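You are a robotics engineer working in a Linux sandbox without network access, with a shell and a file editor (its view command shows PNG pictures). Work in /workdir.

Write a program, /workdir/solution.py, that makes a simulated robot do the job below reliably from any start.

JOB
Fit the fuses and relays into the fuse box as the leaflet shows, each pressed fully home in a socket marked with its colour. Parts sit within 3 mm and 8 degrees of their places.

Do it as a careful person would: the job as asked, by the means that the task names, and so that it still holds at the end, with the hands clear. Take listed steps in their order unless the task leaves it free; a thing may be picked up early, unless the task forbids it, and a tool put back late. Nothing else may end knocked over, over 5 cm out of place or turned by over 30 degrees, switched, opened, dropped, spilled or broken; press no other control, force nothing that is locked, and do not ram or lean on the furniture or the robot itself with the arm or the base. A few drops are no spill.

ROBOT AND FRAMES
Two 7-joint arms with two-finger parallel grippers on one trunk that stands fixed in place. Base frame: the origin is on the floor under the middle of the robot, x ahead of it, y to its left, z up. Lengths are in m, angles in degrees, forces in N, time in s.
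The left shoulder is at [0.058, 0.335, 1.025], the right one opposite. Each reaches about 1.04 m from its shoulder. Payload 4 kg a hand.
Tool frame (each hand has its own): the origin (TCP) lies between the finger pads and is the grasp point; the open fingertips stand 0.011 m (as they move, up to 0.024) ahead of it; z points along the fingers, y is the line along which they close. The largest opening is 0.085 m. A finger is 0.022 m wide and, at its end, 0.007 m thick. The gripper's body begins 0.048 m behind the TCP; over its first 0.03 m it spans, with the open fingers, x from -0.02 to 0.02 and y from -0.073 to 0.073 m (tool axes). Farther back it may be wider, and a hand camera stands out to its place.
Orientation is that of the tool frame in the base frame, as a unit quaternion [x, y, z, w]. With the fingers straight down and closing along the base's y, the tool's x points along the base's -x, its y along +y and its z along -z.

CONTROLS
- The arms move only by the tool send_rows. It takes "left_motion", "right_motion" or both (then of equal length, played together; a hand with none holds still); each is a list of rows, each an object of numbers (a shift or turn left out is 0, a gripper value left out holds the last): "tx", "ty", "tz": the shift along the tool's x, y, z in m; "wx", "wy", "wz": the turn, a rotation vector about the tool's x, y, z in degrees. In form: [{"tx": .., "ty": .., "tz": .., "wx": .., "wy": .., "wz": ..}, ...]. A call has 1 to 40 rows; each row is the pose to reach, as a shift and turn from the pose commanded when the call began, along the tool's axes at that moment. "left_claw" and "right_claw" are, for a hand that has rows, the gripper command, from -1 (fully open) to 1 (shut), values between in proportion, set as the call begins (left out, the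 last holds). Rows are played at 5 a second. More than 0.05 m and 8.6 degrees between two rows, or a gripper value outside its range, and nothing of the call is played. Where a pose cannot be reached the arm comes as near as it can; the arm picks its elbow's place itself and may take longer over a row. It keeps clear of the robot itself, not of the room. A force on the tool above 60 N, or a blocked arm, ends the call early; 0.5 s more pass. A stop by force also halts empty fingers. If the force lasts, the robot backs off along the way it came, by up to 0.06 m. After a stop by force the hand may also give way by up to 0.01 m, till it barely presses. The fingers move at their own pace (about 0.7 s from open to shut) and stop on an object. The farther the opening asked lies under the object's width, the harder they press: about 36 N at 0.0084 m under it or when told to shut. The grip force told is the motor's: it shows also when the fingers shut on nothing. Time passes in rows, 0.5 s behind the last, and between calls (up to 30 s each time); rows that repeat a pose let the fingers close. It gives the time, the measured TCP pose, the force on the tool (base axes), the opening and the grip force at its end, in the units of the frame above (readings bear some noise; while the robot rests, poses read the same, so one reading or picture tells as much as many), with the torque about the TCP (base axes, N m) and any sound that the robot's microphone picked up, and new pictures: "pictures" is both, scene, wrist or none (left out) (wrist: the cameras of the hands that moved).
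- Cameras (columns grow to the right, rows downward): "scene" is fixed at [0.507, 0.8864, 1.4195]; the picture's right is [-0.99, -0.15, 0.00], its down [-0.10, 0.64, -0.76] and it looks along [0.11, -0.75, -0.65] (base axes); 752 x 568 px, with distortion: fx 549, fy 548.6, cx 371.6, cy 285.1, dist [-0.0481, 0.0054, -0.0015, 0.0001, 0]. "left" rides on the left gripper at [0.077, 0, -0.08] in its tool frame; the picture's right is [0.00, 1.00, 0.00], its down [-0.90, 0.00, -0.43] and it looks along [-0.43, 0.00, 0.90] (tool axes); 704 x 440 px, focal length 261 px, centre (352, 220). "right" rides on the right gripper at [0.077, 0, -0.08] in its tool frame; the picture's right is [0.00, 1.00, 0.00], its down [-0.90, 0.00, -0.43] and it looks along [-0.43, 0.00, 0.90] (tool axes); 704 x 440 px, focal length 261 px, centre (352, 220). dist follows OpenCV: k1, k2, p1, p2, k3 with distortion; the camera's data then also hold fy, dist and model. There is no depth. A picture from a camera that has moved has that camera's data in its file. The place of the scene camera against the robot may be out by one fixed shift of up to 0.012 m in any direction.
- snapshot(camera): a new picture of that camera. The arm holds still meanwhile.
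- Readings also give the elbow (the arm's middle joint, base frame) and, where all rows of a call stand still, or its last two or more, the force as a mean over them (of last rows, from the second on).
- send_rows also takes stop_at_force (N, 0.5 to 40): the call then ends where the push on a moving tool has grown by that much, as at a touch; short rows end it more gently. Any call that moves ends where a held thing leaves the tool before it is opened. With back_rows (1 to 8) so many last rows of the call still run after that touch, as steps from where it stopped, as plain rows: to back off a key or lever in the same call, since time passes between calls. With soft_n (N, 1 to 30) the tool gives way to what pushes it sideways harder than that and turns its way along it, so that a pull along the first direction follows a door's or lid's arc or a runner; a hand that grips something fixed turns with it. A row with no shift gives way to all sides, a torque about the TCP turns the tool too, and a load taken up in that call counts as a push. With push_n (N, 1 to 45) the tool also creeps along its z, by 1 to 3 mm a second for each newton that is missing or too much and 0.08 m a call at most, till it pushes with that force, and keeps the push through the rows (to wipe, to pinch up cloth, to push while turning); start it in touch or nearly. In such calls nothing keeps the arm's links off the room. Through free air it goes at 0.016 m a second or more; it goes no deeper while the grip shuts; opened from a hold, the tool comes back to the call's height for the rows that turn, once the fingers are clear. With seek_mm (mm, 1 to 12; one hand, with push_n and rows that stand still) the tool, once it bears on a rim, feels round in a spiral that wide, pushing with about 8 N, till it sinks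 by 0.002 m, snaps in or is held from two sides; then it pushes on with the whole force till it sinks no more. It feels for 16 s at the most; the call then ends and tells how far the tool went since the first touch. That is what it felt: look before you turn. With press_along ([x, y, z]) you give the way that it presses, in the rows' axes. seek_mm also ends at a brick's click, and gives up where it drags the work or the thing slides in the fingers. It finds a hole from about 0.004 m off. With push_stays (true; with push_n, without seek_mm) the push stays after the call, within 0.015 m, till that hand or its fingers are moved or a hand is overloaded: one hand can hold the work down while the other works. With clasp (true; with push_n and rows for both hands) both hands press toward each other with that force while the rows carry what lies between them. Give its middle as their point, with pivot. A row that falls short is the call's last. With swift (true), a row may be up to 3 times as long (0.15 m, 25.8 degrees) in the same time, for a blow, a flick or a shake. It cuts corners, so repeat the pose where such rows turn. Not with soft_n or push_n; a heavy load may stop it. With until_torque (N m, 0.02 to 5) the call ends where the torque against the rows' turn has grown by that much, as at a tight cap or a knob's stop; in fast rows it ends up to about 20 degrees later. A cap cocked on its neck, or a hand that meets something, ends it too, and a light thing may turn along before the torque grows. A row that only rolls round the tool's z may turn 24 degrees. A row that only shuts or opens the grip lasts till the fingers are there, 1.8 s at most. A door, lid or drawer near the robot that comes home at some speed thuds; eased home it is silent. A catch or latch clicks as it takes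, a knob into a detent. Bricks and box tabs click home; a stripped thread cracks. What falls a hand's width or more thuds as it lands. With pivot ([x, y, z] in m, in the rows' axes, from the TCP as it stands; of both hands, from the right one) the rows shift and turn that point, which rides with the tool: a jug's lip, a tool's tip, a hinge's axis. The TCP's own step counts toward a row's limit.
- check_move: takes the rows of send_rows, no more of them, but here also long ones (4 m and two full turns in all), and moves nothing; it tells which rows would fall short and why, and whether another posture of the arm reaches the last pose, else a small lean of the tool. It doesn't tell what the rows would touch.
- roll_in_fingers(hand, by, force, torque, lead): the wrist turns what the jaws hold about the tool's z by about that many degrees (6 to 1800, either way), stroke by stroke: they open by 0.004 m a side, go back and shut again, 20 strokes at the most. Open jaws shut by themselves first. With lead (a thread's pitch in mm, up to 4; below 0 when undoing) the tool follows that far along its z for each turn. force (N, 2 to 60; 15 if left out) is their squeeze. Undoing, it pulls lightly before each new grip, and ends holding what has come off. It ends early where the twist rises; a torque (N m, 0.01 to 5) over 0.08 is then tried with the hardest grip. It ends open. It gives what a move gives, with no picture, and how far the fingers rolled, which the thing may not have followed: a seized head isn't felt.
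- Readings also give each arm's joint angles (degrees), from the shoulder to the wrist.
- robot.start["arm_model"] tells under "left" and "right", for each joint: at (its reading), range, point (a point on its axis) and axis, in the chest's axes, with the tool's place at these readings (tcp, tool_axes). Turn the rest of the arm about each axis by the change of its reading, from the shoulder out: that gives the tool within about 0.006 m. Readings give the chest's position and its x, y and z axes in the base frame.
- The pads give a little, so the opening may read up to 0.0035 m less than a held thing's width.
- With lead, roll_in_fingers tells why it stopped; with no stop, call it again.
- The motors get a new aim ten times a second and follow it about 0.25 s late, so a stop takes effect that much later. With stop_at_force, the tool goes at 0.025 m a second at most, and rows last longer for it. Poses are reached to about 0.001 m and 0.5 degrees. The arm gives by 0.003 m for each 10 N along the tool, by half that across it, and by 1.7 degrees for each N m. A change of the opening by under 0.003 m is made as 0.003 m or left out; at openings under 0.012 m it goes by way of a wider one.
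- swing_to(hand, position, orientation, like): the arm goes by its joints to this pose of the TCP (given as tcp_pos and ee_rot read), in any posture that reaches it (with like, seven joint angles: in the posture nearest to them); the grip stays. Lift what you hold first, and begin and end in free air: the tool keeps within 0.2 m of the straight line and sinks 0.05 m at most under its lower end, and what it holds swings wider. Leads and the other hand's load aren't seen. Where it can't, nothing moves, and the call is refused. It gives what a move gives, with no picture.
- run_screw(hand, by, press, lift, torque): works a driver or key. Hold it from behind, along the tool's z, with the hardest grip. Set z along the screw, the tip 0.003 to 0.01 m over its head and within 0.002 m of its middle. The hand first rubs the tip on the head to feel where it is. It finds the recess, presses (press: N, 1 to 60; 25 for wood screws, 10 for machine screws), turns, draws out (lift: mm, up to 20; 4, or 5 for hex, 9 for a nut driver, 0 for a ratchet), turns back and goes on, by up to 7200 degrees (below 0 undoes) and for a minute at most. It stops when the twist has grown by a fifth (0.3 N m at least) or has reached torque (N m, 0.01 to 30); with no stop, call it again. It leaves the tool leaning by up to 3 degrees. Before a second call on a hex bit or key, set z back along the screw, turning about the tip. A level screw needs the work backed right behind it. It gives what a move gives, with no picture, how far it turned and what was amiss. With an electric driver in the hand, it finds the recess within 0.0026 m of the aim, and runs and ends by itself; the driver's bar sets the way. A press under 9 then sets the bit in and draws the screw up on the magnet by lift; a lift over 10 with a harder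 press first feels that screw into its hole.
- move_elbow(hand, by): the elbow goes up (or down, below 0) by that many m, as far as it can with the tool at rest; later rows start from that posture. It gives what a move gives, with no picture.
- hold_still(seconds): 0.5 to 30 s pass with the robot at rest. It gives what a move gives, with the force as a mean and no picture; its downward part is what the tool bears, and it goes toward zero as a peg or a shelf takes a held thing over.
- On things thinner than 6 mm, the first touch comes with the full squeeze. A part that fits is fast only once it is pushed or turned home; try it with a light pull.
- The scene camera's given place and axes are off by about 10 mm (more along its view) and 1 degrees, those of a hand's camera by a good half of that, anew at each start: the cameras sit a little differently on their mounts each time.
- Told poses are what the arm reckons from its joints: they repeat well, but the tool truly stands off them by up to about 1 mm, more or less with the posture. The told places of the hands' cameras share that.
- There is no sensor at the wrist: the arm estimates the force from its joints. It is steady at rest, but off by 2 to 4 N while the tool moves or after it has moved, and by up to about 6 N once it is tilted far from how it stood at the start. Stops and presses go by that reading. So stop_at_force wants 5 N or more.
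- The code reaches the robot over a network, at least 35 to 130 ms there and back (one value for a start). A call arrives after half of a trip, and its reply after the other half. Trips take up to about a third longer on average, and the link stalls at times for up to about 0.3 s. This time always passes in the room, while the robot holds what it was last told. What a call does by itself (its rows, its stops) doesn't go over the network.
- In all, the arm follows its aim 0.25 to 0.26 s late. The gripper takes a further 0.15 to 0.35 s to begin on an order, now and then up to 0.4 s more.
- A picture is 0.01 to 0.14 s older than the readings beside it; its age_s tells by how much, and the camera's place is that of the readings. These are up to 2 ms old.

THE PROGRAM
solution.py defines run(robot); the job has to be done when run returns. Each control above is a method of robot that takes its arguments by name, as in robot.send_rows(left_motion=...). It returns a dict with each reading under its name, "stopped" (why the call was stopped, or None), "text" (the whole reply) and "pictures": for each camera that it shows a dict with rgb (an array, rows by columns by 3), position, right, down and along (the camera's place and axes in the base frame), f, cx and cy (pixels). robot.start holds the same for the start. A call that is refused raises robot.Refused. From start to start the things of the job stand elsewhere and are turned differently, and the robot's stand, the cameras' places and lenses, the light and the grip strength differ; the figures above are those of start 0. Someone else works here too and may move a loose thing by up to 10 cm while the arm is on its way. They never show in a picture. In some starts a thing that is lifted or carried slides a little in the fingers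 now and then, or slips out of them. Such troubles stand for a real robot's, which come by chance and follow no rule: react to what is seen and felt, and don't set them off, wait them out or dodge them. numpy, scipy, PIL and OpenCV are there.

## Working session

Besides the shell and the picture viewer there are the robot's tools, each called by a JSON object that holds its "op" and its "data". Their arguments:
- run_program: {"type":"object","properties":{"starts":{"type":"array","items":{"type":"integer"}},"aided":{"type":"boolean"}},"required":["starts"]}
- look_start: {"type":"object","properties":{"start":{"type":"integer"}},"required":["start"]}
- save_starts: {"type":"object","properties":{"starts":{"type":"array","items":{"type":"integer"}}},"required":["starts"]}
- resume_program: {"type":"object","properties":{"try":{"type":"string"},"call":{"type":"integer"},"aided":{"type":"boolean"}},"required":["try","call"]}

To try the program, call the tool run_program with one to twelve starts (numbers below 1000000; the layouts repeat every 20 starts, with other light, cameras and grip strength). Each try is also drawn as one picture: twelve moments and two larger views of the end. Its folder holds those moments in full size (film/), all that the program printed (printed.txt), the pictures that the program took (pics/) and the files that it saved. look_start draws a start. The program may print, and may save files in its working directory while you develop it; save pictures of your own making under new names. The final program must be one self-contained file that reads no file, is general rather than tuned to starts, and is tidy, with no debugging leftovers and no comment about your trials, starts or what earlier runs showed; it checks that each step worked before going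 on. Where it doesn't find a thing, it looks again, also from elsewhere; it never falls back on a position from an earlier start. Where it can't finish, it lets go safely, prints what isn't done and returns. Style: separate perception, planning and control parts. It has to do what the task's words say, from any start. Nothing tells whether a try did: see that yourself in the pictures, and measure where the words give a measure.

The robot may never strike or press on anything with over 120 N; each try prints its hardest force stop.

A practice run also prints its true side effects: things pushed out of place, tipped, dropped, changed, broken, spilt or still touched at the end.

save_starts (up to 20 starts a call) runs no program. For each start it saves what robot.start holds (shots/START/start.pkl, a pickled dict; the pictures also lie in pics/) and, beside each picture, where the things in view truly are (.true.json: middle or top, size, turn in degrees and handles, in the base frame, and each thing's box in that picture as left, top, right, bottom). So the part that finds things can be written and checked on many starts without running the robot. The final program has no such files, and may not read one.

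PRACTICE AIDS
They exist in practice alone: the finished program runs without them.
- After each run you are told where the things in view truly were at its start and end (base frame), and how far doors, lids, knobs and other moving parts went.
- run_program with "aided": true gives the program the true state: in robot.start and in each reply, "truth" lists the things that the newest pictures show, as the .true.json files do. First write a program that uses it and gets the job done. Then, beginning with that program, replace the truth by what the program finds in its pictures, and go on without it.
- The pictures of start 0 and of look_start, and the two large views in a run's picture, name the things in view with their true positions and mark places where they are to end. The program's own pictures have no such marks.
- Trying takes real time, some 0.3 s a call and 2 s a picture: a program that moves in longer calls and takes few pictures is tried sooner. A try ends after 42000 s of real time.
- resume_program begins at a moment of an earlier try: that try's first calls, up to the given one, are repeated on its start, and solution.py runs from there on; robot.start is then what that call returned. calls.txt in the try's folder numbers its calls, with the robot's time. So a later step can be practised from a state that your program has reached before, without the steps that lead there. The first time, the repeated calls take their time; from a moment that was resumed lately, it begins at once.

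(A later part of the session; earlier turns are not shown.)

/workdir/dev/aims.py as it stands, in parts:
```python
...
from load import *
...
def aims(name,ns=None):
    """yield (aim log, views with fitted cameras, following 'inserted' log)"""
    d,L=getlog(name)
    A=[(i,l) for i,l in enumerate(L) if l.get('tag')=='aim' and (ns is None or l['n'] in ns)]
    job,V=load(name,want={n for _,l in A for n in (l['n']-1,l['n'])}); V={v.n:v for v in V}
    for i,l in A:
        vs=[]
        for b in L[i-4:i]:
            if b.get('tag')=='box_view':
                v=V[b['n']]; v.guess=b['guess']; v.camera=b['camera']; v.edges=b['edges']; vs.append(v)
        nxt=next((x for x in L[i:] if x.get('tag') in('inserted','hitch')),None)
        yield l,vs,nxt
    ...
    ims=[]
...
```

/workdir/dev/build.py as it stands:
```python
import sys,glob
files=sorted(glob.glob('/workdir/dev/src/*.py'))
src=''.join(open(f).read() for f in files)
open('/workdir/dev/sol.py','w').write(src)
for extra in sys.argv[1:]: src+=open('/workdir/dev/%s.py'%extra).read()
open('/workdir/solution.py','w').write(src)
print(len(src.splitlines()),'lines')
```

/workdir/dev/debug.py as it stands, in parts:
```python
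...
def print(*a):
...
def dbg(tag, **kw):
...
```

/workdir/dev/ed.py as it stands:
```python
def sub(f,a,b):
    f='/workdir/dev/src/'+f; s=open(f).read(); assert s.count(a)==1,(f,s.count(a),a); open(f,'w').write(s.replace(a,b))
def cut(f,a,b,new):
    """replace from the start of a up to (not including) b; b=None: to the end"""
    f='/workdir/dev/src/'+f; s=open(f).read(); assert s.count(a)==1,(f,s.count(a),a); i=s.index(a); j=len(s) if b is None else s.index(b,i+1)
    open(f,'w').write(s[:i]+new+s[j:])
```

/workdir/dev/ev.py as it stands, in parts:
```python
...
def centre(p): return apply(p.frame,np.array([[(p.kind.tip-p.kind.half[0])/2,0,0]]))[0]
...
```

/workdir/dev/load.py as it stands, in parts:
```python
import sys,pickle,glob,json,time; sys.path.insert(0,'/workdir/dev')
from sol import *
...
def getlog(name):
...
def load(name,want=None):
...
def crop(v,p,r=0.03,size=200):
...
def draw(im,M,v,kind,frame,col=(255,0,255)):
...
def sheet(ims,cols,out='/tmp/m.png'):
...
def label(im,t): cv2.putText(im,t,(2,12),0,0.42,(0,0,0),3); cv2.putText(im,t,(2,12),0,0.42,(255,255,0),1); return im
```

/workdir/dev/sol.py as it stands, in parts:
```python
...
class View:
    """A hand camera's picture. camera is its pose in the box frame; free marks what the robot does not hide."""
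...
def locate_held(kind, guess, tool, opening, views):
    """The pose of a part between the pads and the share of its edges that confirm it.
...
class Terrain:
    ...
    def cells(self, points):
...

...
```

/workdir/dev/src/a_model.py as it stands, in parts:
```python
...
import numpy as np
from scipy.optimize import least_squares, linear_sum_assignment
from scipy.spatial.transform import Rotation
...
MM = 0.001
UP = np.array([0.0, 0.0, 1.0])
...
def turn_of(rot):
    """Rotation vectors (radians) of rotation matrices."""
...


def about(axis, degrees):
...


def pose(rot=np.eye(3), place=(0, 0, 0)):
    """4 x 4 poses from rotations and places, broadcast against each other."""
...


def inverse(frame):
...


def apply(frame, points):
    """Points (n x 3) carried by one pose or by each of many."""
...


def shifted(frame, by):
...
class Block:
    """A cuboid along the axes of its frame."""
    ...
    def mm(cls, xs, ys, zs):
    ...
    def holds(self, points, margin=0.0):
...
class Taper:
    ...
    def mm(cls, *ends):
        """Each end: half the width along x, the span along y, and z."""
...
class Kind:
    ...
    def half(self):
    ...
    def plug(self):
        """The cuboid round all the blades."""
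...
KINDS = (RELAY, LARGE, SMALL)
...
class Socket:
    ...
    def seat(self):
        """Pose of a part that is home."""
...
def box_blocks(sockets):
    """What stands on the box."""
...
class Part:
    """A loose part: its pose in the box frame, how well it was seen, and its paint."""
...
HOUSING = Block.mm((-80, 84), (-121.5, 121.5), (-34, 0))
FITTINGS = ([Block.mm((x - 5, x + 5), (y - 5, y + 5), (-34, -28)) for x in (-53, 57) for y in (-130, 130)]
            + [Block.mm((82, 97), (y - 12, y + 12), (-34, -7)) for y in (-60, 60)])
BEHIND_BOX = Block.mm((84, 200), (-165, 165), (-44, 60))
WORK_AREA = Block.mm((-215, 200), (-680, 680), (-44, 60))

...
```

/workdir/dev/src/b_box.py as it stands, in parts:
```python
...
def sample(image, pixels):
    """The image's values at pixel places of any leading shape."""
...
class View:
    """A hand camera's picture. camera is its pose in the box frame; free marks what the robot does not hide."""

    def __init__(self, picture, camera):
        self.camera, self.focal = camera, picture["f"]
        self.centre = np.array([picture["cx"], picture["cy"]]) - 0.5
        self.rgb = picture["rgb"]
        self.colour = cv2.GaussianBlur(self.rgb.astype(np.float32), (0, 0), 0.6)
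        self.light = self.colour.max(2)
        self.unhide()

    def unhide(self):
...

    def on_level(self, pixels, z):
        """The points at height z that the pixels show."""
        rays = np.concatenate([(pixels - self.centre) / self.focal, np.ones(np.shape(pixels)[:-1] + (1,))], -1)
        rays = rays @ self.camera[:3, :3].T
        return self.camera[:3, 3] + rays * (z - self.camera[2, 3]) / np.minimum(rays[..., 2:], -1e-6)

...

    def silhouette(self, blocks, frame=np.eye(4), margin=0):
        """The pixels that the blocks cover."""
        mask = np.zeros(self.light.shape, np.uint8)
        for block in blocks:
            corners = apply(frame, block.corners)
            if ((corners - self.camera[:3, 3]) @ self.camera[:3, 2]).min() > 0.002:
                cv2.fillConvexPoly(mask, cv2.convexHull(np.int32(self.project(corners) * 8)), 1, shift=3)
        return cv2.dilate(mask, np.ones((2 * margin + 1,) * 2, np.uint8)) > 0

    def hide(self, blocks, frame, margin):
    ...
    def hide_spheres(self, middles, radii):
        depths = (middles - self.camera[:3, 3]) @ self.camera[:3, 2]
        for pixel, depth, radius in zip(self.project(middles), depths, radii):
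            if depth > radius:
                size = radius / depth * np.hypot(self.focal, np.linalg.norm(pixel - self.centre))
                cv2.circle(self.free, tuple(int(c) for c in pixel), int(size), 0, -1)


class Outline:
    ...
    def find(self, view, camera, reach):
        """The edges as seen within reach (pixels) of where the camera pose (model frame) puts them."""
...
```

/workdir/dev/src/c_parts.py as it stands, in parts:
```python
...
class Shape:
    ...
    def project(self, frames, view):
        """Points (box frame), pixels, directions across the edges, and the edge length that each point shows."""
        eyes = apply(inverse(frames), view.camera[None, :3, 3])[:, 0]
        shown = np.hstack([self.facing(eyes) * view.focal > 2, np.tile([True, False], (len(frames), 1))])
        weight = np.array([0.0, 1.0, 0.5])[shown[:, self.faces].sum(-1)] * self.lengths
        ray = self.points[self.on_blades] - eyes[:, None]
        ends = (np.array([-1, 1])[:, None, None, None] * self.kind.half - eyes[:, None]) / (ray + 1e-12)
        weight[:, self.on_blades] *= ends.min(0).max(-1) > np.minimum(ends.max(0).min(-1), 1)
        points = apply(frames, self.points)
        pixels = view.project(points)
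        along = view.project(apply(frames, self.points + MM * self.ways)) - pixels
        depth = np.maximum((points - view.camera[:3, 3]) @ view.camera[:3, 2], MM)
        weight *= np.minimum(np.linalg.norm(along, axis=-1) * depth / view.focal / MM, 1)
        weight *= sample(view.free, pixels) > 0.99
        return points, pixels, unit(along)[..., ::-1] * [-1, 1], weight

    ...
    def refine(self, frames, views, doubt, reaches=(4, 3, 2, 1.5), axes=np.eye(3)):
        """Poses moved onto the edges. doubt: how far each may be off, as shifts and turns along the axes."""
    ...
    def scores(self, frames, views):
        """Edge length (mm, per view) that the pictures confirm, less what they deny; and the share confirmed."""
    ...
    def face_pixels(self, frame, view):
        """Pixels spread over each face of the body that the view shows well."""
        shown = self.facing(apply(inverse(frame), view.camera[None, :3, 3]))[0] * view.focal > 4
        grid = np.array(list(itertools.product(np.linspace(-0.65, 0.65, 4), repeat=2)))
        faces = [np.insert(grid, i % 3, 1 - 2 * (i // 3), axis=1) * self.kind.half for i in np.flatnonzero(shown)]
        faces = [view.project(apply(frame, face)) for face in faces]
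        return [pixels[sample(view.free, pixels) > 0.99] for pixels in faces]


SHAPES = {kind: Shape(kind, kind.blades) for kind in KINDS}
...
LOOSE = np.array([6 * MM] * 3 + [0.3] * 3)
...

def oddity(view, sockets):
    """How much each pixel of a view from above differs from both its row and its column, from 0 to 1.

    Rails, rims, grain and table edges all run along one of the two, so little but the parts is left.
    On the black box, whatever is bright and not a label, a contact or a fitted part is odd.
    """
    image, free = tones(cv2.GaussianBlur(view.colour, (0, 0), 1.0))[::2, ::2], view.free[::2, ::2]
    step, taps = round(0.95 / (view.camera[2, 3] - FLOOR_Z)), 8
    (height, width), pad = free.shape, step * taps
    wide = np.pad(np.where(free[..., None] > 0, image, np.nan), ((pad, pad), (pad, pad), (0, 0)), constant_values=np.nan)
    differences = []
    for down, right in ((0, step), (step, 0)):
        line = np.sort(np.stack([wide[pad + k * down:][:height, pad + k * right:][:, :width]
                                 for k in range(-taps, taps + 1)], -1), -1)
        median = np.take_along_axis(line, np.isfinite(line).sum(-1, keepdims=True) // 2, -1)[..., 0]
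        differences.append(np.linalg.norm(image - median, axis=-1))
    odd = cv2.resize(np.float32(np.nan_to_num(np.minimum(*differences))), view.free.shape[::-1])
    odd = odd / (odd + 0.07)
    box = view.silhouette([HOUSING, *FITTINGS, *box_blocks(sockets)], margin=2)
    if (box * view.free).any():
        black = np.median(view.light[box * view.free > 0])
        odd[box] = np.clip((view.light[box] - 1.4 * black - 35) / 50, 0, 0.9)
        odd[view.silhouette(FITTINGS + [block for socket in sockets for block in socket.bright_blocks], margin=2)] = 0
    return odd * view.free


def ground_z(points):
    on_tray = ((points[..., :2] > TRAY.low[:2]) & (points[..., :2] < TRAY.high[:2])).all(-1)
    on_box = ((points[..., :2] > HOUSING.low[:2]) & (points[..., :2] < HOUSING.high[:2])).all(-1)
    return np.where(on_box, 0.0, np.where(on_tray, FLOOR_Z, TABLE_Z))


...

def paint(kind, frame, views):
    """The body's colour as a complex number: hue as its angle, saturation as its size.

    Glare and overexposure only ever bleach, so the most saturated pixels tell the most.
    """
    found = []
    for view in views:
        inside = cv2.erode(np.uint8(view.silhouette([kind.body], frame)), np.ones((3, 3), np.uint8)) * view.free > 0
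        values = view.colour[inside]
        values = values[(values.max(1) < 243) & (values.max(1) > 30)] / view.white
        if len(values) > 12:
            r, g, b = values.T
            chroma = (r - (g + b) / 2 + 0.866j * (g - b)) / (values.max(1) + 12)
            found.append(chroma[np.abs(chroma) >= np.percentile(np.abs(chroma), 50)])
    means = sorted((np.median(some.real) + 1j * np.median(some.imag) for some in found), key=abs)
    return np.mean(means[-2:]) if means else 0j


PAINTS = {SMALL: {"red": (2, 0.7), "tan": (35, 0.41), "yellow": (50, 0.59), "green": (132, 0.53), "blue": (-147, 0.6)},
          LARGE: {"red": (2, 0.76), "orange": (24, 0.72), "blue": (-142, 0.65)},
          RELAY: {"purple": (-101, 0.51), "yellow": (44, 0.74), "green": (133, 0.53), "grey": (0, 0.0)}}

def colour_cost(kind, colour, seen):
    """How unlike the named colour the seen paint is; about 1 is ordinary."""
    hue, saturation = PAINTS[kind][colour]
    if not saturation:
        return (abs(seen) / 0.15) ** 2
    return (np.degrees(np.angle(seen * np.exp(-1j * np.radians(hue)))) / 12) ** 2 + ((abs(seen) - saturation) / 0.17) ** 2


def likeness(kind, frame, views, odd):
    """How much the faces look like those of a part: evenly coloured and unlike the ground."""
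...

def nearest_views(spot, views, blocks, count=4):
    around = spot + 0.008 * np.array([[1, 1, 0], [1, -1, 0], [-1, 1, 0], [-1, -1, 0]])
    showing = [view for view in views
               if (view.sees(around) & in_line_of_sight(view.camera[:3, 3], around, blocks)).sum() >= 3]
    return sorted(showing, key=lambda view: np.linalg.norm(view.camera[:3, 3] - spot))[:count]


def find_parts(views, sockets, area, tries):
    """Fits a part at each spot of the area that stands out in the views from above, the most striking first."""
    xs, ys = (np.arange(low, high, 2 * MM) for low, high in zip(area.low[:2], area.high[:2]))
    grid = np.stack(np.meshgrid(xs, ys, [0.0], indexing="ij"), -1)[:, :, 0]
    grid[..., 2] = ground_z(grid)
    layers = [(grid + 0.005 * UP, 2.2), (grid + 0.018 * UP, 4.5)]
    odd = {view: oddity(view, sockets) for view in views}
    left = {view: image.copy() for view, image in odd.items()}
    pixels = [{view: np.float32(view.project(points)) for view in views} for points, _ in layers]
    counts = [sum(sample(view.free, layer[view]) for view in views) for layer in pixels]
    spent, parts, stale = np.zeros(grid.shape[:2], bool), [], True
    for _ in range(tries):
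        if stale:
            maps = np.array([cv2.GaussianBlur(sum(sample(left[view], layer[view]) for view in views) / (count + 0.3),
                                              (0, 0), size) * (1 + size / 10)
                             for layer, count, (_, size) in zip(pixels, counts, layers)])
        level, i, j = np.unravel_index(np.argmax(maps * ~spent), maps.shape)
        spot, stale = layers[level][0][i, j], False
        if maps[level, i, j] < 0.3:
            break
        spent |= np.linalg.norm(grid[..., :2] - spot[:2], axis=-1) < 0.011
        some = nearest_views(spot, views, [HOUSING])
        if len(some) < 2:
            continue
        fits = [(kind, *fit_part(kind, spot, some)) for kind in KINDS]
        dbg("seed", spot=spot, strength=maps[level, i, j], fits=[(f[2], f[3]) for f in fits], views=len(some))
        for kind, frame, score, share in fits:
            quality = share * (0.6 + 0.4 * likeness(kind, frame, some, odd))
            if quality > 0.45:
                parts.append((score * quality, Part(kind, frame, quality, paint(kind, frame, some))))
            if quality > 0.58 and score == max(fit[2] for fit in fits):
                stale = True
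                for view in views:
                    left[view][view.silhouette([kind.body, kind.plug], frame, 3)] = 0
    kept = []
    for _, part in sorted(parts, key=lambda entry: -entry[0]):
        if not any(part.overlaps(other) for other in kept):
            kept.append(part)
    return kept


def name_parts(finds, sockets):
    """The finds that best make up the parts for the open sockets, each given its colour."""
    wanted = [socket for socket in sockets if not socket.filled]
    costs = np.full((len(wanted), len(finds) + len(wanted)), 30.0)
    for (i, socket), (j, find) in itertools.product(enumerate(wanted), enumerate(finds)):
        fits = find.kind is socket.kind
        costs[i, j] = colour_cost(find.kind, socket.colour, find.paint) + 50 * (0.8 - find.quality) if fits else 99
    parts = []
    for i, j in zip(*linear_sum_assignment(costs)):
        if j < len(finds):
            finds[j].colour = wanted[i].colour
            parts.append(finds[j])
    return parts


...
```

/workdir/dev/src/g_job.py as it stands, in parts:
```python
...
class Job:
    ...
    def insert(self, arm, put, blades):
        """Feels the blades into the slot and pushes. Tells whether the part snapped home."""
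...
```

```bash
cd /workdir && export OMP_NUM_THREADS=1 OPENBLAS_NUM_THREADS=1 && cp -r dev/src dev/src_014 && cat > /tmp/e.py <<'E'
import sys; sys.path.insert(0,'/workdir/dev')
from ed import *
sub('a_model.py','from scipy.optimize import','from scipy.ndimage import gaussian_filter\nfrom scipy.optimize import')
sub('a_model.py','''BEHIND_BOX = Block.mm((84, 200), (-165, 165), (-44, 60))
WORK_AREA = Block.mm((-215, 200), (-680, 680), (-44, 60))''','''OVER_BOX = Block.mm((-84, 88), (-125, 125), (0, 69))
BEHIND_BOX = Block.mm((84, 200), (-165, 165), (-44, 0))
WORK_AREA = Block.mm((-215, 200), (-680, 680), (-100, 100))''')
sub('b_box.py','''    """A hand camera's picture. camera is its pose in the box frame; free marks what the robot does not hide."""
''','''    """A hand camera's picture and the camera's pose in the box frame.

    free marks the pixels that the robot does not hide; depth is how far one can see at each.
    """
''')
sub('b_box.py','''        self.light = self.colour.max(2)
''','''        self.light = self.colour.max(2)
        self.depth = np.full_like(self.light, 2.0)
''')
cut('b_box.py','    def on_level(self','    def silhouette','''    def rays(self, pixels):
        """The ways in which the pixels look, each one unit long along the camera's axis."""
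        rays = np.concatenate([(pixels - self.centre) / self.focal, np.ones(np.shape(pixels)[:-1] + (1,))], -1)
        return rays @ self.camera[:3, :3].T

    def on_level(self, pixels, z):
        """The points at height z that the pixels show."""
        rays = self.rays(pixels)
        return self.camera[:3, 3] + rays * (z - self.camera[2, 3]) / np.minimum(rays[..., 2:], -1e-6)

    def depth_of(self, points):
        return (points - self.camera[:3, 3]) @ self.camera[:3, 2]

    def shows(self, pixels, depths):
        return (sample(self.free, pixels) > 0.99) & (sample(self.depth, pixels) > depths - 2 * MM)

    def sees(self, points):
        return self.shows(self.project(points), self.depth_of(points))

    def block(self, blocks):
        """Notes that nothing can be seen behind the blocks."""
        for block in blocks:
            rows, columns = np.nonzero(self.silhouette([block], margin=1))
            rays = self.rays(np.stack([columns, rows], 1)) + 1e-12
            entries = ((np.array([block.low, block.high])[:, None] - self.camera[:3, 3]) / rays).min(0).max(-1)
            self.depth[rows, columns] = np.minimum(self.depth[rows, columns], entries)

''')
sub('b_box.py','if ((corners - self.camera[:3, 3]) @ self.camera[:3, 2]).min() > 0.002:','if self.depth_of(corners).min() > 0.002:')
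sub('b_box.py','''        depths = (middles - self.camera[:3, 3]) @ self.camera[:3, 2]
        for pixel, depth, radius in zip(self.project(middles), depths, radii):''','''        for pixel, depth, radius in zip(self.project(middles), self.depth_of(middles), radii):''')
sub('c_parts.py','depth = np.maximum((points - view.camera[:3, 3]) @ view.camera[:3, 2], MM)','depth = np.maximum(view.depth_of(points), MM)')
sub('c_parts.py','weight *= sample(view.free, pixels) > 0.99\n','weight *= view.shows(pixels, depth)\n')
sub('c_parts.py','''        faces = [view.project(apply(frame, face)) for face in faces]
        return [pixels[sample(view.free, pixels) > 0.99] for pixels in faces]''','''        return [view.project(points[view.sees(points)]) for points in (apply(frame, face) for face in faces)]''')
sub('c_parts.py','def oddity(view, sockets):','def oddity(view):')
sub('c_parts.py','''    On the black box, whatever is bright and not a label, a contact or a fitted part is odd.
''','')
cut('c_parts.py','    odd = odd / (odd + 0.07)','def ground_z','''    return odd / (odd + 0.07) * view.free * (view.depth > 1) * ~view.silhouette(FITTINGS, margin=2)


''')
cut('c_parts.py','def paint(kind','PAINTS = ','''def chroma(values):
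    """Colours as complex numbers: hue as their angle, saturation as their size."""
    r, g, b = np.moveaxis(values, -1, 0)
    return (r - (g + b) / 2 + 0.866j * (g - b)) / (values.max(-1) + 12)


def paint(kind, frame, views):
    """The chroma of the body. Glare and overexposure only ever bleach, so the most saturated pixels tell the most."""
    found, far = [], [view.depth > view.depth_of(frame[:3, 3]) for view in views]
    for view, in_front in zip(views, far):
        inside = cv2.erode(np.uint8(view.silhouette([kind.body], frame)), np.ones((3, 3), np.uint8)) * view.free > 0
        values = view.colour[inside & in_front]
        values = chroma(values[(values.max(1) < 243) & (values.max(1) > 30)] / view.white)
        if len(values) > 12:
            found.append(values[np.abs(values) >= np.percentile(np.abs(values), 50)])
    means = sorted((np.median(some.real) + 1j * np.median(some.imag) for some in found), key=abs)
    return np.mean(means[-2:]) if means else 0j


''')
sub('c_parts.py','''    found, far = [], [view.depth > view.depth_of(frame[:3, 3]) for view in views]
    for view, in_front in zip(views, far):
''','''    found = []
    for view in views:
''')
sub('c_parts.py','values = view.colour[inside & in_front]','values = view.colour[inside & (view.depth > view.depth_of(frame[:3, 3]))]')
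cut('c_parts.py','def nearest_views','    xs, ys = (np.arange(low','''def nearest_views(spot, views, count=4):
    around = spot + 0.008 * np.array([[1, 1, 0], [1, -1, 0], [-1, 1, 0], [-1, -1, 0]])
    showing = [view for view in views if view.sees(around).sum() >= 3]
    return sorted(showing, key=lambda view: np.linalg.norm(view.camera[:3, 3] - spot))[:count]


def exposure(kind, frame, views):
    """1 for a part that the views show well, less for one that is mostly hidden from them."""
    return min(np.mean([view.sees(apply(frame, kind.body.corners)).mean() for view in views]) / 0.5, 1)


def distinct(finds):
    """Of parts with their scores, the best that do not overlap."""
    kept = []
    for _, part in sorted(finds, key=lambda find: -find[0]):
        if not any(map(part.overlaps, kept)):
            kept.append(part)
    return kept


def find_around_box(views, area, tries):
    """Fits a part at each spot of the area that stands out in the views from above, the most striking first."""
''')
sub('c_parts.py','oddity(view, sockets) for','oddity(view) for')
sub('c_parts.py','nearest_views(spot, views, [HOUSING])','nearest_views(spot, views)')
sub('c_parts.py','''            quality = share * (0.6 + 0.4 * likeness(kind, frame, some, odd))
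            if quality > 0.45:''','''            quality = share * (0.6 + 0.4 * likeness(kind, frame, some, odd)) * exposure(kind, frame, some)
            if quality > 0.45 and WORK_AREA.holds(frame[:3, 3]):''')
cut('c_parts.py','    kept = []\n    for _, part in sorted(parts','def name_parts','''    return distinct(parts)


def strangeness(view, sockets):
    """For each pixel: 1 where something shows that does not belong on the box, -1 where nothing does, 0 in doubt."""
    box, tints = view.silhouette([HOUSING, *box_blocks(sockets)]), chroma(view.colour / view.white)
    bright = np.clip((view.light - 1.4 * np.median(view.light[box]) - 25) / 40, 0, 1)
    coloured = np.clip((np.abs(tints) - 0.12) / 0.15, 0, 1)
    strange = np.where(box, 2 * np.maximum(bright, coloured) - 1, coloured - 0.3)
    for socket in sockets:
        hue = PAINTS[socket.kind][socket.colour][0]
        for block, own in zip(socket.bright_blocks, (hue, hue if socket.filled else BRASS_HUE)):
            there = view.silhouette([block], margin=2)
            foreign = coloured[there] * ((tints[there] * np.exp(-1j * np.radians(own))).real < 0.6 * np.abs(tints[there]))
            strange[there] = np.minimum(strange[there], foreign)
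    return np.float32(strange)


class Hull:
    """The space over the box, in cells: near 1 where all views show something strange, below 0 where one does not."""

    CELL = 1.5 * MM
    LOW = np.array(OVER_BOX.low) - 0.015 * UP

    def __init__(self, views, sockets):
        axes = (np.arange(low, high, self.CELL, dtype=np.float32) for low, high in zip(self.LOW, OVER_BOX.high))
        points = np.stack(np.meshgrid(*axes, indexing="ij"), -1)
        votes, counts = np.zeros((2,) + points.shape[:3], np.float32)
        for view in views:
            pixels = view.project(points)
            shown, strange = view.shows(pixels, view.depth_of(points)), sample(strangeness(view, sockets), pixels)
            votes += shown * np.where(strange < 0, 3 * strange, strange)
            counts += shown * np.maximum(np.abs(strange), 0.3)
        self.cells = np.maximum(votes / (counts + 1), -1)
        for block in [HOUSING, *box_blocks(sockets)]:
            low, high = np.maximum(self.index(np.array([block.low, block.high])), 0)
            self.cells[low[0] + 1:high[0], low[1] + 1:high[1], low[2]:high[2]] = -1

    def index(self, points):
        return np.int32(np.round((points - self.LOW) / self.CELL))

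    def at(self, points):
        return self.cells[tuple(np.moveaxis(np.clip(self.index(points), 0, np.subtract(self.cells.shape, 1)), -1, 0))]

    def peaks(self, count):
        """The middles of the densest lumps."""
        density, found = gaussian_filter(np.maximum(self.cells, -0.1), 2), []
        while len(found) < count and density.max() > 0.15:
            index = np.unravel_index(density.argmax(), density.shape)
            found.append(self.LOW + self.CELL * np.array(index))
            density[tuple(slice(max(i - 9, 0), i + 10) for i in index)] = 0
        return found

    def fill(self, kind, frames):
        """How well parts in these poses fill the hull without reaching into the box."""
        grid = np.array(list(itertools.product(*(np.linspace(-0.85, 0.85, count) for count in (3, 4, 2)))))
        tips = apply(frames, kind.plug.corners)
        return self.at(apply(frames, grid * kind.half)).mean(-1) - 0.5 * (tips[..., 2] < -MM).mean(-1)

    def poses(self, kind, spot, count):
        """The poses near the spot in which a part fills the hull best, each turned differently."""
        leans = [about(UP, way) @ about([1, 0, 0], lean) for lean in range(0, 91, 18)
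                 for way in np.linspace(0, 360, round(18 * np.sin(np.radians(lean))) + 2)[1:]]
        rots = (np.array(leans)[:, None] @ about(UP, np.arange(0, 360, 22.5))).reshape(-1, 3, 3)
        frames = pose(rots, spot)
        for step in np.array([0.45, 0.25, 0.12]) * kind.half[1]:
            moved = shifted(frames[:, None], step * np.array(list(itertools.product((-1, 0, 1), repeat=3))))
            fills = self.fill(kind, moved)
            frames = moved[np.arange(len(moved)), fills.argmax(1)][np.argsort(-fills.max(1))[:max(len(moved) // 3, count)]]
        return frames[:count]


def find_on_box(views, sockets):
    """Finds parts that have fallen on the box, however they lie there."""
    hull, finds = Hull(views, sockets), []
    for spot, kind in itertools.product(hull.peaks(3), {socket.kind for socket in sockets if not socket.filled}):
        some, shape = nearest_views(spot + 0.005 * UP, views, 6), SHAPES[kind]
        if len(some) < 2:
            continue
        frames = shape.refine(hull.poses(kind, spot, 50), some, LOOSE / 2, (3, 2, 2, 1.5))
        (scores, shares), fills = shape.scores(frames, some), hull.fill(kind, frames)
        worths = scores + 5 * kind.half[1] / MM * fills
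        best = worths.argmax()
        dbg("onbox", spot=spot, kind=kind.name, frame=frames[best], score=scores[best], share=shares[best], fill=fills[best])
        if fills[best] > 0.1 and shares[best] > 0.4:
            quality = shares[best] + 0.2 * fills[best]
            finds.append((worths[best], Part(kind, frames[best], quality, paint(kind, frames[best], some))))
    return distinct(finds)


''')
sub('c_parts.py','''

def colour_cost''','''
BRASS_HUE = 45


def colour_cost''')
E
python3 /tmp/e.py && python3 dev/build.py debug && cat > dev/onbox.py <<'E'
import sys; sys.path.insert(0,'/workdir/dev')
from load import *
KN={k.name:k for k in KINDS}
def survey_views(name,upto):
    d,L=getlog(name); last=[l['n'] for l in L if l.get('tag')=='parts' and l['n']<upto]
    ns=[l['n'] for l in L if l.get('tag')=='survey' and l['n']<=upto and (not last or l['n']>last[-1])]
    job,V=load(name,want=set(ns)); S={str(s)+str(s.place):s for s in job.sockets}
    P=[l for l in L if l.get('tag')=='parts' and l['n']==upto][0]
    if 'filled' in P:
        for s,f in zip(job.sockets,P['filled']): s.filled=f
    else:
      for l in L:
        if l['n']>upto: break
        if l.get('tag')=='plan' and l['what']=='fit': put=l['put']; part=l['part']
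        if l.get('tag')=='inserted' and l['snapped'] or l.get('tag')=='pressed' and l['snapped']:
            min((s for s in job.sockets if str(s)==l['socket'] and not s.filled),key=lambda s:np.linalg.norm(s.seat[:2,3]-put[:2,3])).filled=True
    for v in V: v.block([HOUSING,*box_blocks(job.sockets)])
    return job,V
if __name__=='__main__':
  ims=[]
  for a in sys.argv[1:]:
    name,upto=a.split('@'); job,V=survey_views(name,int(upto)); log=[]; sol.dbg=lambda tag,**k: log.append(k)
    t=time.time(); F=find_on_box(V,job.sockets); print(a,len(V),'%.1fs'%(time.time()-t),[(p.kind.name,(p.place*1e3).round().tolist(),round(float(p.quality),2),'%d/%d'%(np.degrees(np.angle(p.paint)),abs(p.paint)*100)) for p in F])
    for k in log: print('    ',k['spot']*1e3,k['kind'],'%.0f %.2f %.2f'%(k['score'],k['share'],k['fill']))
    for p in F[:1] or [Part(KN[k['kind']],k['frame'],0,0) for k in log[:1]]:
        for v in (nearest_views(p.place+.005*UP,V,6)*4)[:4]:
            im,M=crop(v,p.place,0.035,200); draw(im,M,v,p.kind,p.frame); ims.append(label(im,a[9:]+' %.2f'%p.quality))
  if ims: sheet(ims,8)
E
python3 dev/onbox.py 014_start16@554 014_start16@2132 014_start0@394 014_start0@442 014_start14@274 014_start14@410 014_start13@92
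```

```text
2288 lines
014_start16@554 16 2.3s [('large fuse', [-49.0, -72.0, 13.0], 0.63, '16/78')]
     [-58.5 -72.5  12. ] fuse 7 0.47 0.68
     [-58.5 -72.5  12. ] large fuse 17 0.51 0.58
     [-58.5 -71.   27. ] fuse 9 0.48 0.62
     [-58.5 -71.   27. ] large fuse 11 0.46 0.57
014_start16@2132 16 1.9s [('large fuse', [-52.0, -68.0, 27.0], 0.61, '15/78')]
     [-58.5 -72.5  21. ] large fuse 13 0.51 0.50
     [-60.  -72.5   6. ] large fuse 13 0.48 0.49
014_start0@394 5 1.6s []
     [55.5 86.5 48. ] relay -32 0.23 -0.26
     [55.5 86.5 48. ] fuse -4 0.34 0.49
     [55.5 86.5 48. ] large fuse -15 0.30 0.28
     [70.5 91.  22.5] relay 65 0.79 -0.41
     [70.5 91.  22.5] fuse -7 0.29 0.44
     [70.5 91.  22.5] large fuse -15 0.28 0.19
014_start0@442 16 2.6s []
     [72.  86.5 33. ] relay -27 0.25 -0.20
     [72.  86.5 33. ] fuse -2 0.35 0.46
     [72.  86.5 33. ] large fuse -8 0.33 0.03
     [ 64.5 113.5  67.5] relay -30 0.20 -0.18
     [ 64.5 113.5  67.5] fuse -4 0.32 0.31
     [ 64.5 113.5  67.5] large fuse -29 0.23 0.18
     [55.5 98.5 54. ] relay -19 0.29 -0.15
     [55.5 98.5 54. ] fuse -7 0.32 0.22
     [55.5 98.5 54. ] large fuse -13 0.31 0.11
014_start14@274 5 0.5s []
014_start14@410 5 1.8s []
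     [72.  89.5 18. ] relay -30 0.25 -0.45
     [72.  89.5 18. ] fuse -14 0.22 0.53
     [72.  89.5 18. ] large fuse -22 0.23 0.12
     [55.5 86.5 48. ] relay -39 0.16 -0.32
     [55.5 86.5 48. ] fuse -5 0.33 0.55
     [55.5 86.5 48. ] large fuse -11 0.33 0.16
     [63.  83.5 33. ] relay -29 0.22 -0.31
     [63.  83.5 33. ] fuse -10 0.30 0.48
     [63.  83.5 33. ] large fuse -10 0.33 0.20
numpy/_core/fromnumeric.py:3860: RuntimeWarning: Mean of empty slice.
  return _methods._mean(a, axis=axis, dtype=dtype,
numpy/_core/_methods.py:144: RuntimeWarning: invalid value encountered in divide
  ret = ret.dtype.type(ret / rcount)
Traceback (most recent call last):
  File "/workdir/dev/onbox.py", line 22, in <module>
    name,upto=a.split('@'); job,V=survey_views(name,int(upto)); log=[]; sol.dbg=lambda tag,**k: log.append(k)
                                  ~~~~~~~~~~~~^^^^^^^^^^^^^^^^
  File "/workdir/dev/onbox.py", line 8, in survey_views
    P=[l for l in L if l.get('tag')=='parts' and l['n']==upto][0]
      ~~~~~~~~~~~~~~~~~~~~~~~~~~~~~~~~~~~~~~~~~~~~~~~~~~~~~~~~^^^
IndexError: list index out of range
```

```bash
cd /workdir && export OMP_NUM_THREADS=1 OPENBLAS_NUM_THREADS=1 && sed -i 's/for b in L\[i-4:i\]/for b in L[i-8:i]/; s/if b.get(.tag.)==.box_view.:/if b.get("tag")=="box_view" and b["n"] in V:/' dev/aims.py && cat > /tmp/a.py <<'E'
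import sys; sys.path.insert(0,'/workdir/dev')
from aims import *
ims=[]
for name,ns in (('013_start13',{174}),('013_start4',{270}),('014_start4',{335}),('014_start2',{410,703}),('014_start13',{363}),('014_start14',{1448,1955})):
    for l,vs,nxt in aims(name,ns):
        k=KN[l['kind']]
        for v in vs[-2:]:
            im,M=crop(v,l['frame'][:3,3]-[0,0,k.half[0]*.5],k.tip*1.7,220); raw=im.copy(); draw(im,M,v,k,l['frame'])
            g=np.uint8(255*(raw/255.)**0.7)
            ims+=[label(g,'%s %d %s'%(name[9:],l['n'],v.hand)),im]
sheet(ims,8)
E
python3 /tmp/a.py
```

```text
(no output)
```

View /tmp/m.png

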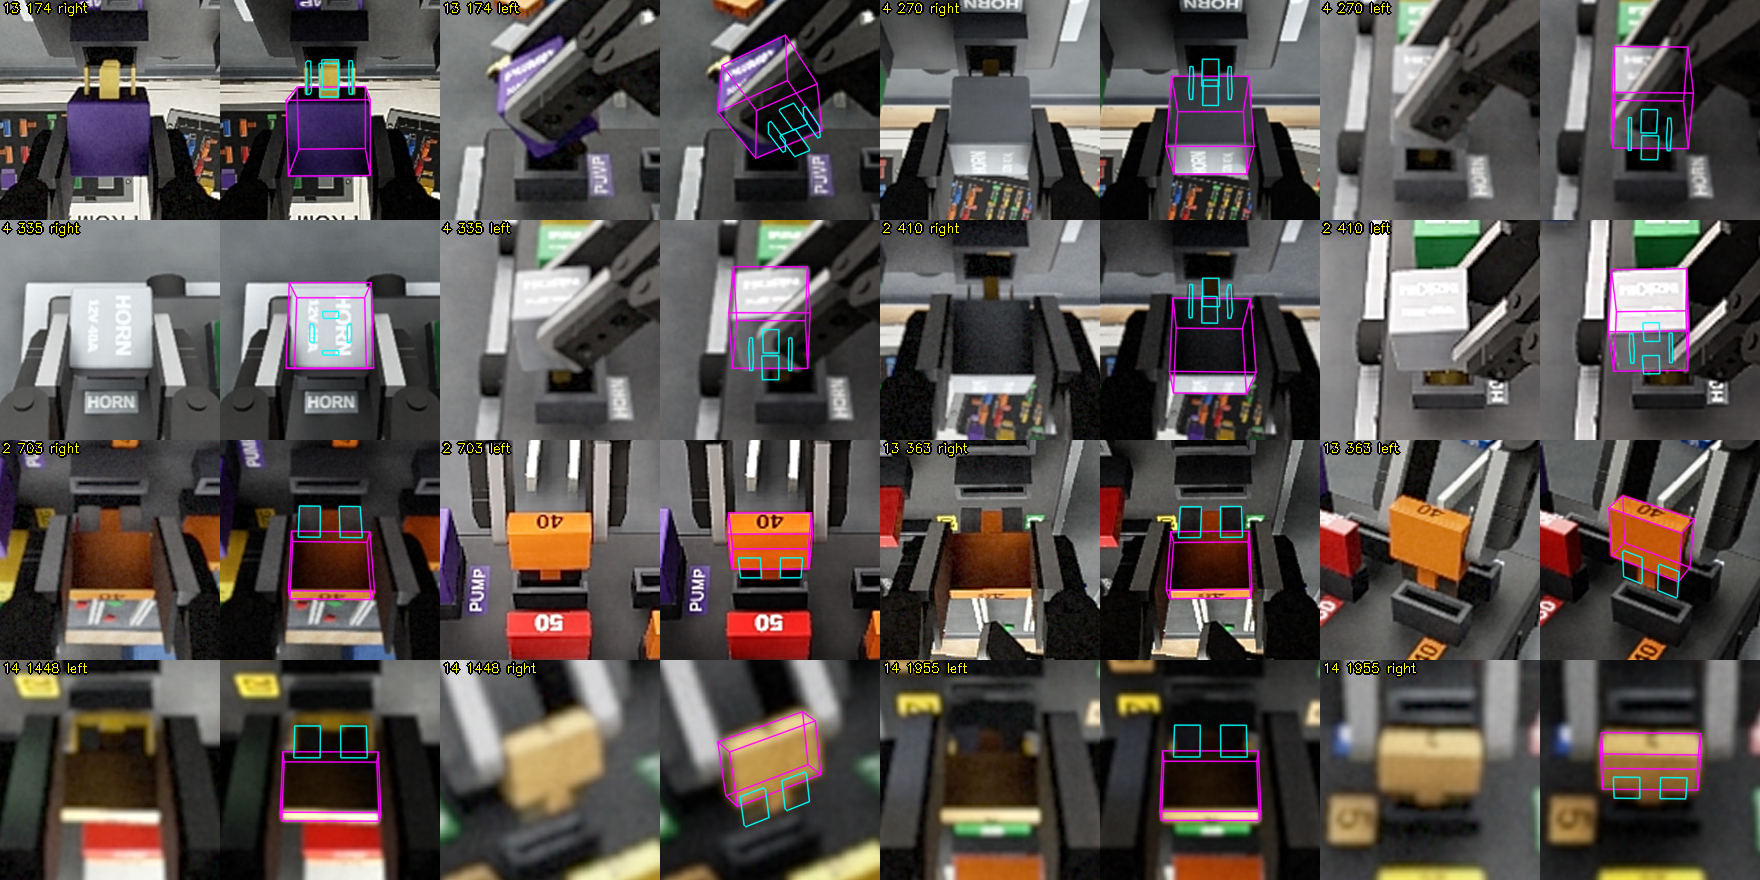

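```bash
cd /workdir && export OMP_NUM_THREADS=1 OPENBLAS_NUM_THREADS=1 && cat > dev/heldset.py <<'E'
import sys; sys.path.insert(0,'/workdir/dev')
from aims import *
out=[]
for d in sorted(sum((glob.glob('/workdir/runs/'+p) for p in sys.argv[2:]),[])):
    name=d.split('/')[-1]; L=getlog(name)[1]; first={}; f=False
    for l in L:
        if l.get('tag')=='plan': f=True
        if l.get('tag')=='aim': first[l['n']]=f; f=False
    for l,vs,nxt in aims(name):
        if len(vs)<2: continue
        vs=vs[-2:]; c=[]
        for v in vs:
            u=np.int32(v.project(l['guess'][:3,3])); x0,y0=max(u[0]-90,0),max(u[1]-90,0)
            c.append(dict(rgb=v.rgb[y0:y0+180,x0:x0+180].copy(),f=v.focal,cx=v.centre[0]+.5-x0,cy=v.centre[1]+.5-y0,camera=v.camera,hand=v.hand))
        out.append(dict(name=name,l=l,views=c,first=first[l['n']],ok=nxt and nxt.get('snapped')))
pickle.dump(out,open(sys.argv[1],'wb')); print(len(out))
E
python3 dev/heldset.py /tmp/held14.pkl '014_*' '013_start4' '013_start13' && cat > dev/heldev.py <<'E'
import sys; sys.path.insert(0,'/workdir/dev')
from aims import *
rows=[]
for e in pickle.load(open(sys.argv[1],'rb')):
    l=e['l']; k=KN[l['kind']]
    if l['tool'][2,0]>0 and e['ok']: continue
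    vs=[View(c,c['camera']) for c in e['views']]; log=[]; sol.dbg=lambda t,**kw: log.append(kw)
    fr,sh=locate_held(k,l['guess'],l['tool'],l['opening'],vs); h=log[0]; s=h['scores']/k.half[1]*MM
    d=inverse(l['guess'])@fr; j=2+s[2:].argmax()
    rows.append((e['name'][2:].replace('_start',':'),l['n'],k.name[:5],'up' if l['tool'][2,0]>0 else 'dn',e['first'],e['ok'],s[j]-s[:2].max(),h['swung'][j],h['slid'][j]*1e3,d[:3,3]*1e3,np.degrees(turn_of(d[:3,:3]))[1],sh))
G=[r for r in rows if r[4] and r[5]]
for kn in('relay','large','fuse'):
    m=np.array([(r[6],r[7]) for r in G if r[2]==kn]); print(kn,len(m),'margin pct',np.percentile(m[:,0],[50,80,90,100]).round(2).tolist(),'swing',np.percentile(m[:,1],[50,80,90,100]))
for r in rows:
    if r[4] and (not r[5] or r[6]>0.25 or abs(r[10])>3): print(*r[:6],'margin %.2f swing %.0f slid %.1f'%r[6:9],'->',r[9],'%.0f %.2f'%r[10:])
E
python3 dev/heldev.py /tmp/held14.pkl
```

```text
148
relay 26 margin pct [-0.95, -0.43, -0.36, -0.1] swing [ 8.5 10.8 11.2 24.7]
large 26 margin pct [-0.23, -0.1, -0.09, 0.1] swing [4.6 5.2 5.7 7.3]
fuse 51 margin pct [0.02, 0.18, 0.28, 0.65] swing [ 6.4  8.   9.  24.2]
3:13 116 relay up True None margin 0.41 swing 18 slid 3.5 -> [ 0.3 -0.1  2. ] -11 0.65
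3:13 174 relay dn True False margin 1.14 swing 30 slid 4.6 -> [ 4.5 -0.   1.2] 30 0.61
3:4 270 relay dn True False margin 0.03 swing 9 slid 4.1 -> [ 2.7 -0.1 -0.9] -1 0.61
3:4 522 fuse dn True False margin 0.01 swing 6 slid 0.4 -> [ 0.1 -0.3  0. ] -0 0.62
3:4 561 fuse dn True False margin -0.17 swing 8 slid 0.1 -> [-0.3  0.  -0.7] -0 0.55
3:4 617 fuse dn True False margin -0.04 swing 8 slid 0.4 -> [-0.1 -0.4 -0.5] -0 0.58
3:4 722 fuse dn True False margin 0.14 swing 5 slid 1.2 -> [-1.1 -0.3 -0.7] -0 0.62
4:0 343 relay up True False margin 0.45 swing 11 slid 2.1 -> [ 1.3 -0.2  1.7] -11 0.68
4:0 1182 fuse dn True True margin 0.27 swing 8 slid 0.7 -> [ 0.5 -0.2 -0.7] -0 0.56
4:13 591 fuse dn True True margin 0.32 swing 7 slid 1.0 -> [-0.6  0.1 -0.8] -0 0.56
4:14 229 relay up True False margin 0.64 swing 7 slid 1.5 -> [ 2.2 -0.1  6.3] -22 0.59
4:14 361 relay up True False margin 0.29 swing 18 slid 7.3 -> [2.8 0.2 0.3] 0 0.57
4:14 1448 fuse dn True True margin 0.65 swing 11 slid 0.5 -> [0.2 0.1 0.5] -11 0.62
4:14 1686 fuse dn True True margin 0.49 swing 9 slid 0.4 -> [ 0.5 -0.   0. ] -0 0.53
4:14 1955 fuse dn True True margin 0.31 swing 8 slid 4.2 -> [ 1.2 -0.1  3.7] -0 0.60
4:2 410 relay dn True False margin -0.71 swing 4 slid 5.2 -> [ 1.4 -0.   6. ] 0 0.67
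4:4 335 relay up True False margin 0.99 swing 7 slid 8.5 -> [-0.2  0.   1.7] 18 0.60
4:6 438 relay up True False margin -0.11 swing 18 slid 3.3 -> [ 1.9 -0.2 -0.5] -0 0.64
4:6 760 fuse dn True True margin 0.48 swing 9 slid 0.5 -> [ 0.  -0.2 -0.3] -0 0.58
4:6 1041 fuse dn True True margin 0.28 swing 8 slid 0.4 -> [ 0.5 -0.3 -0.3] -0 0.57
```

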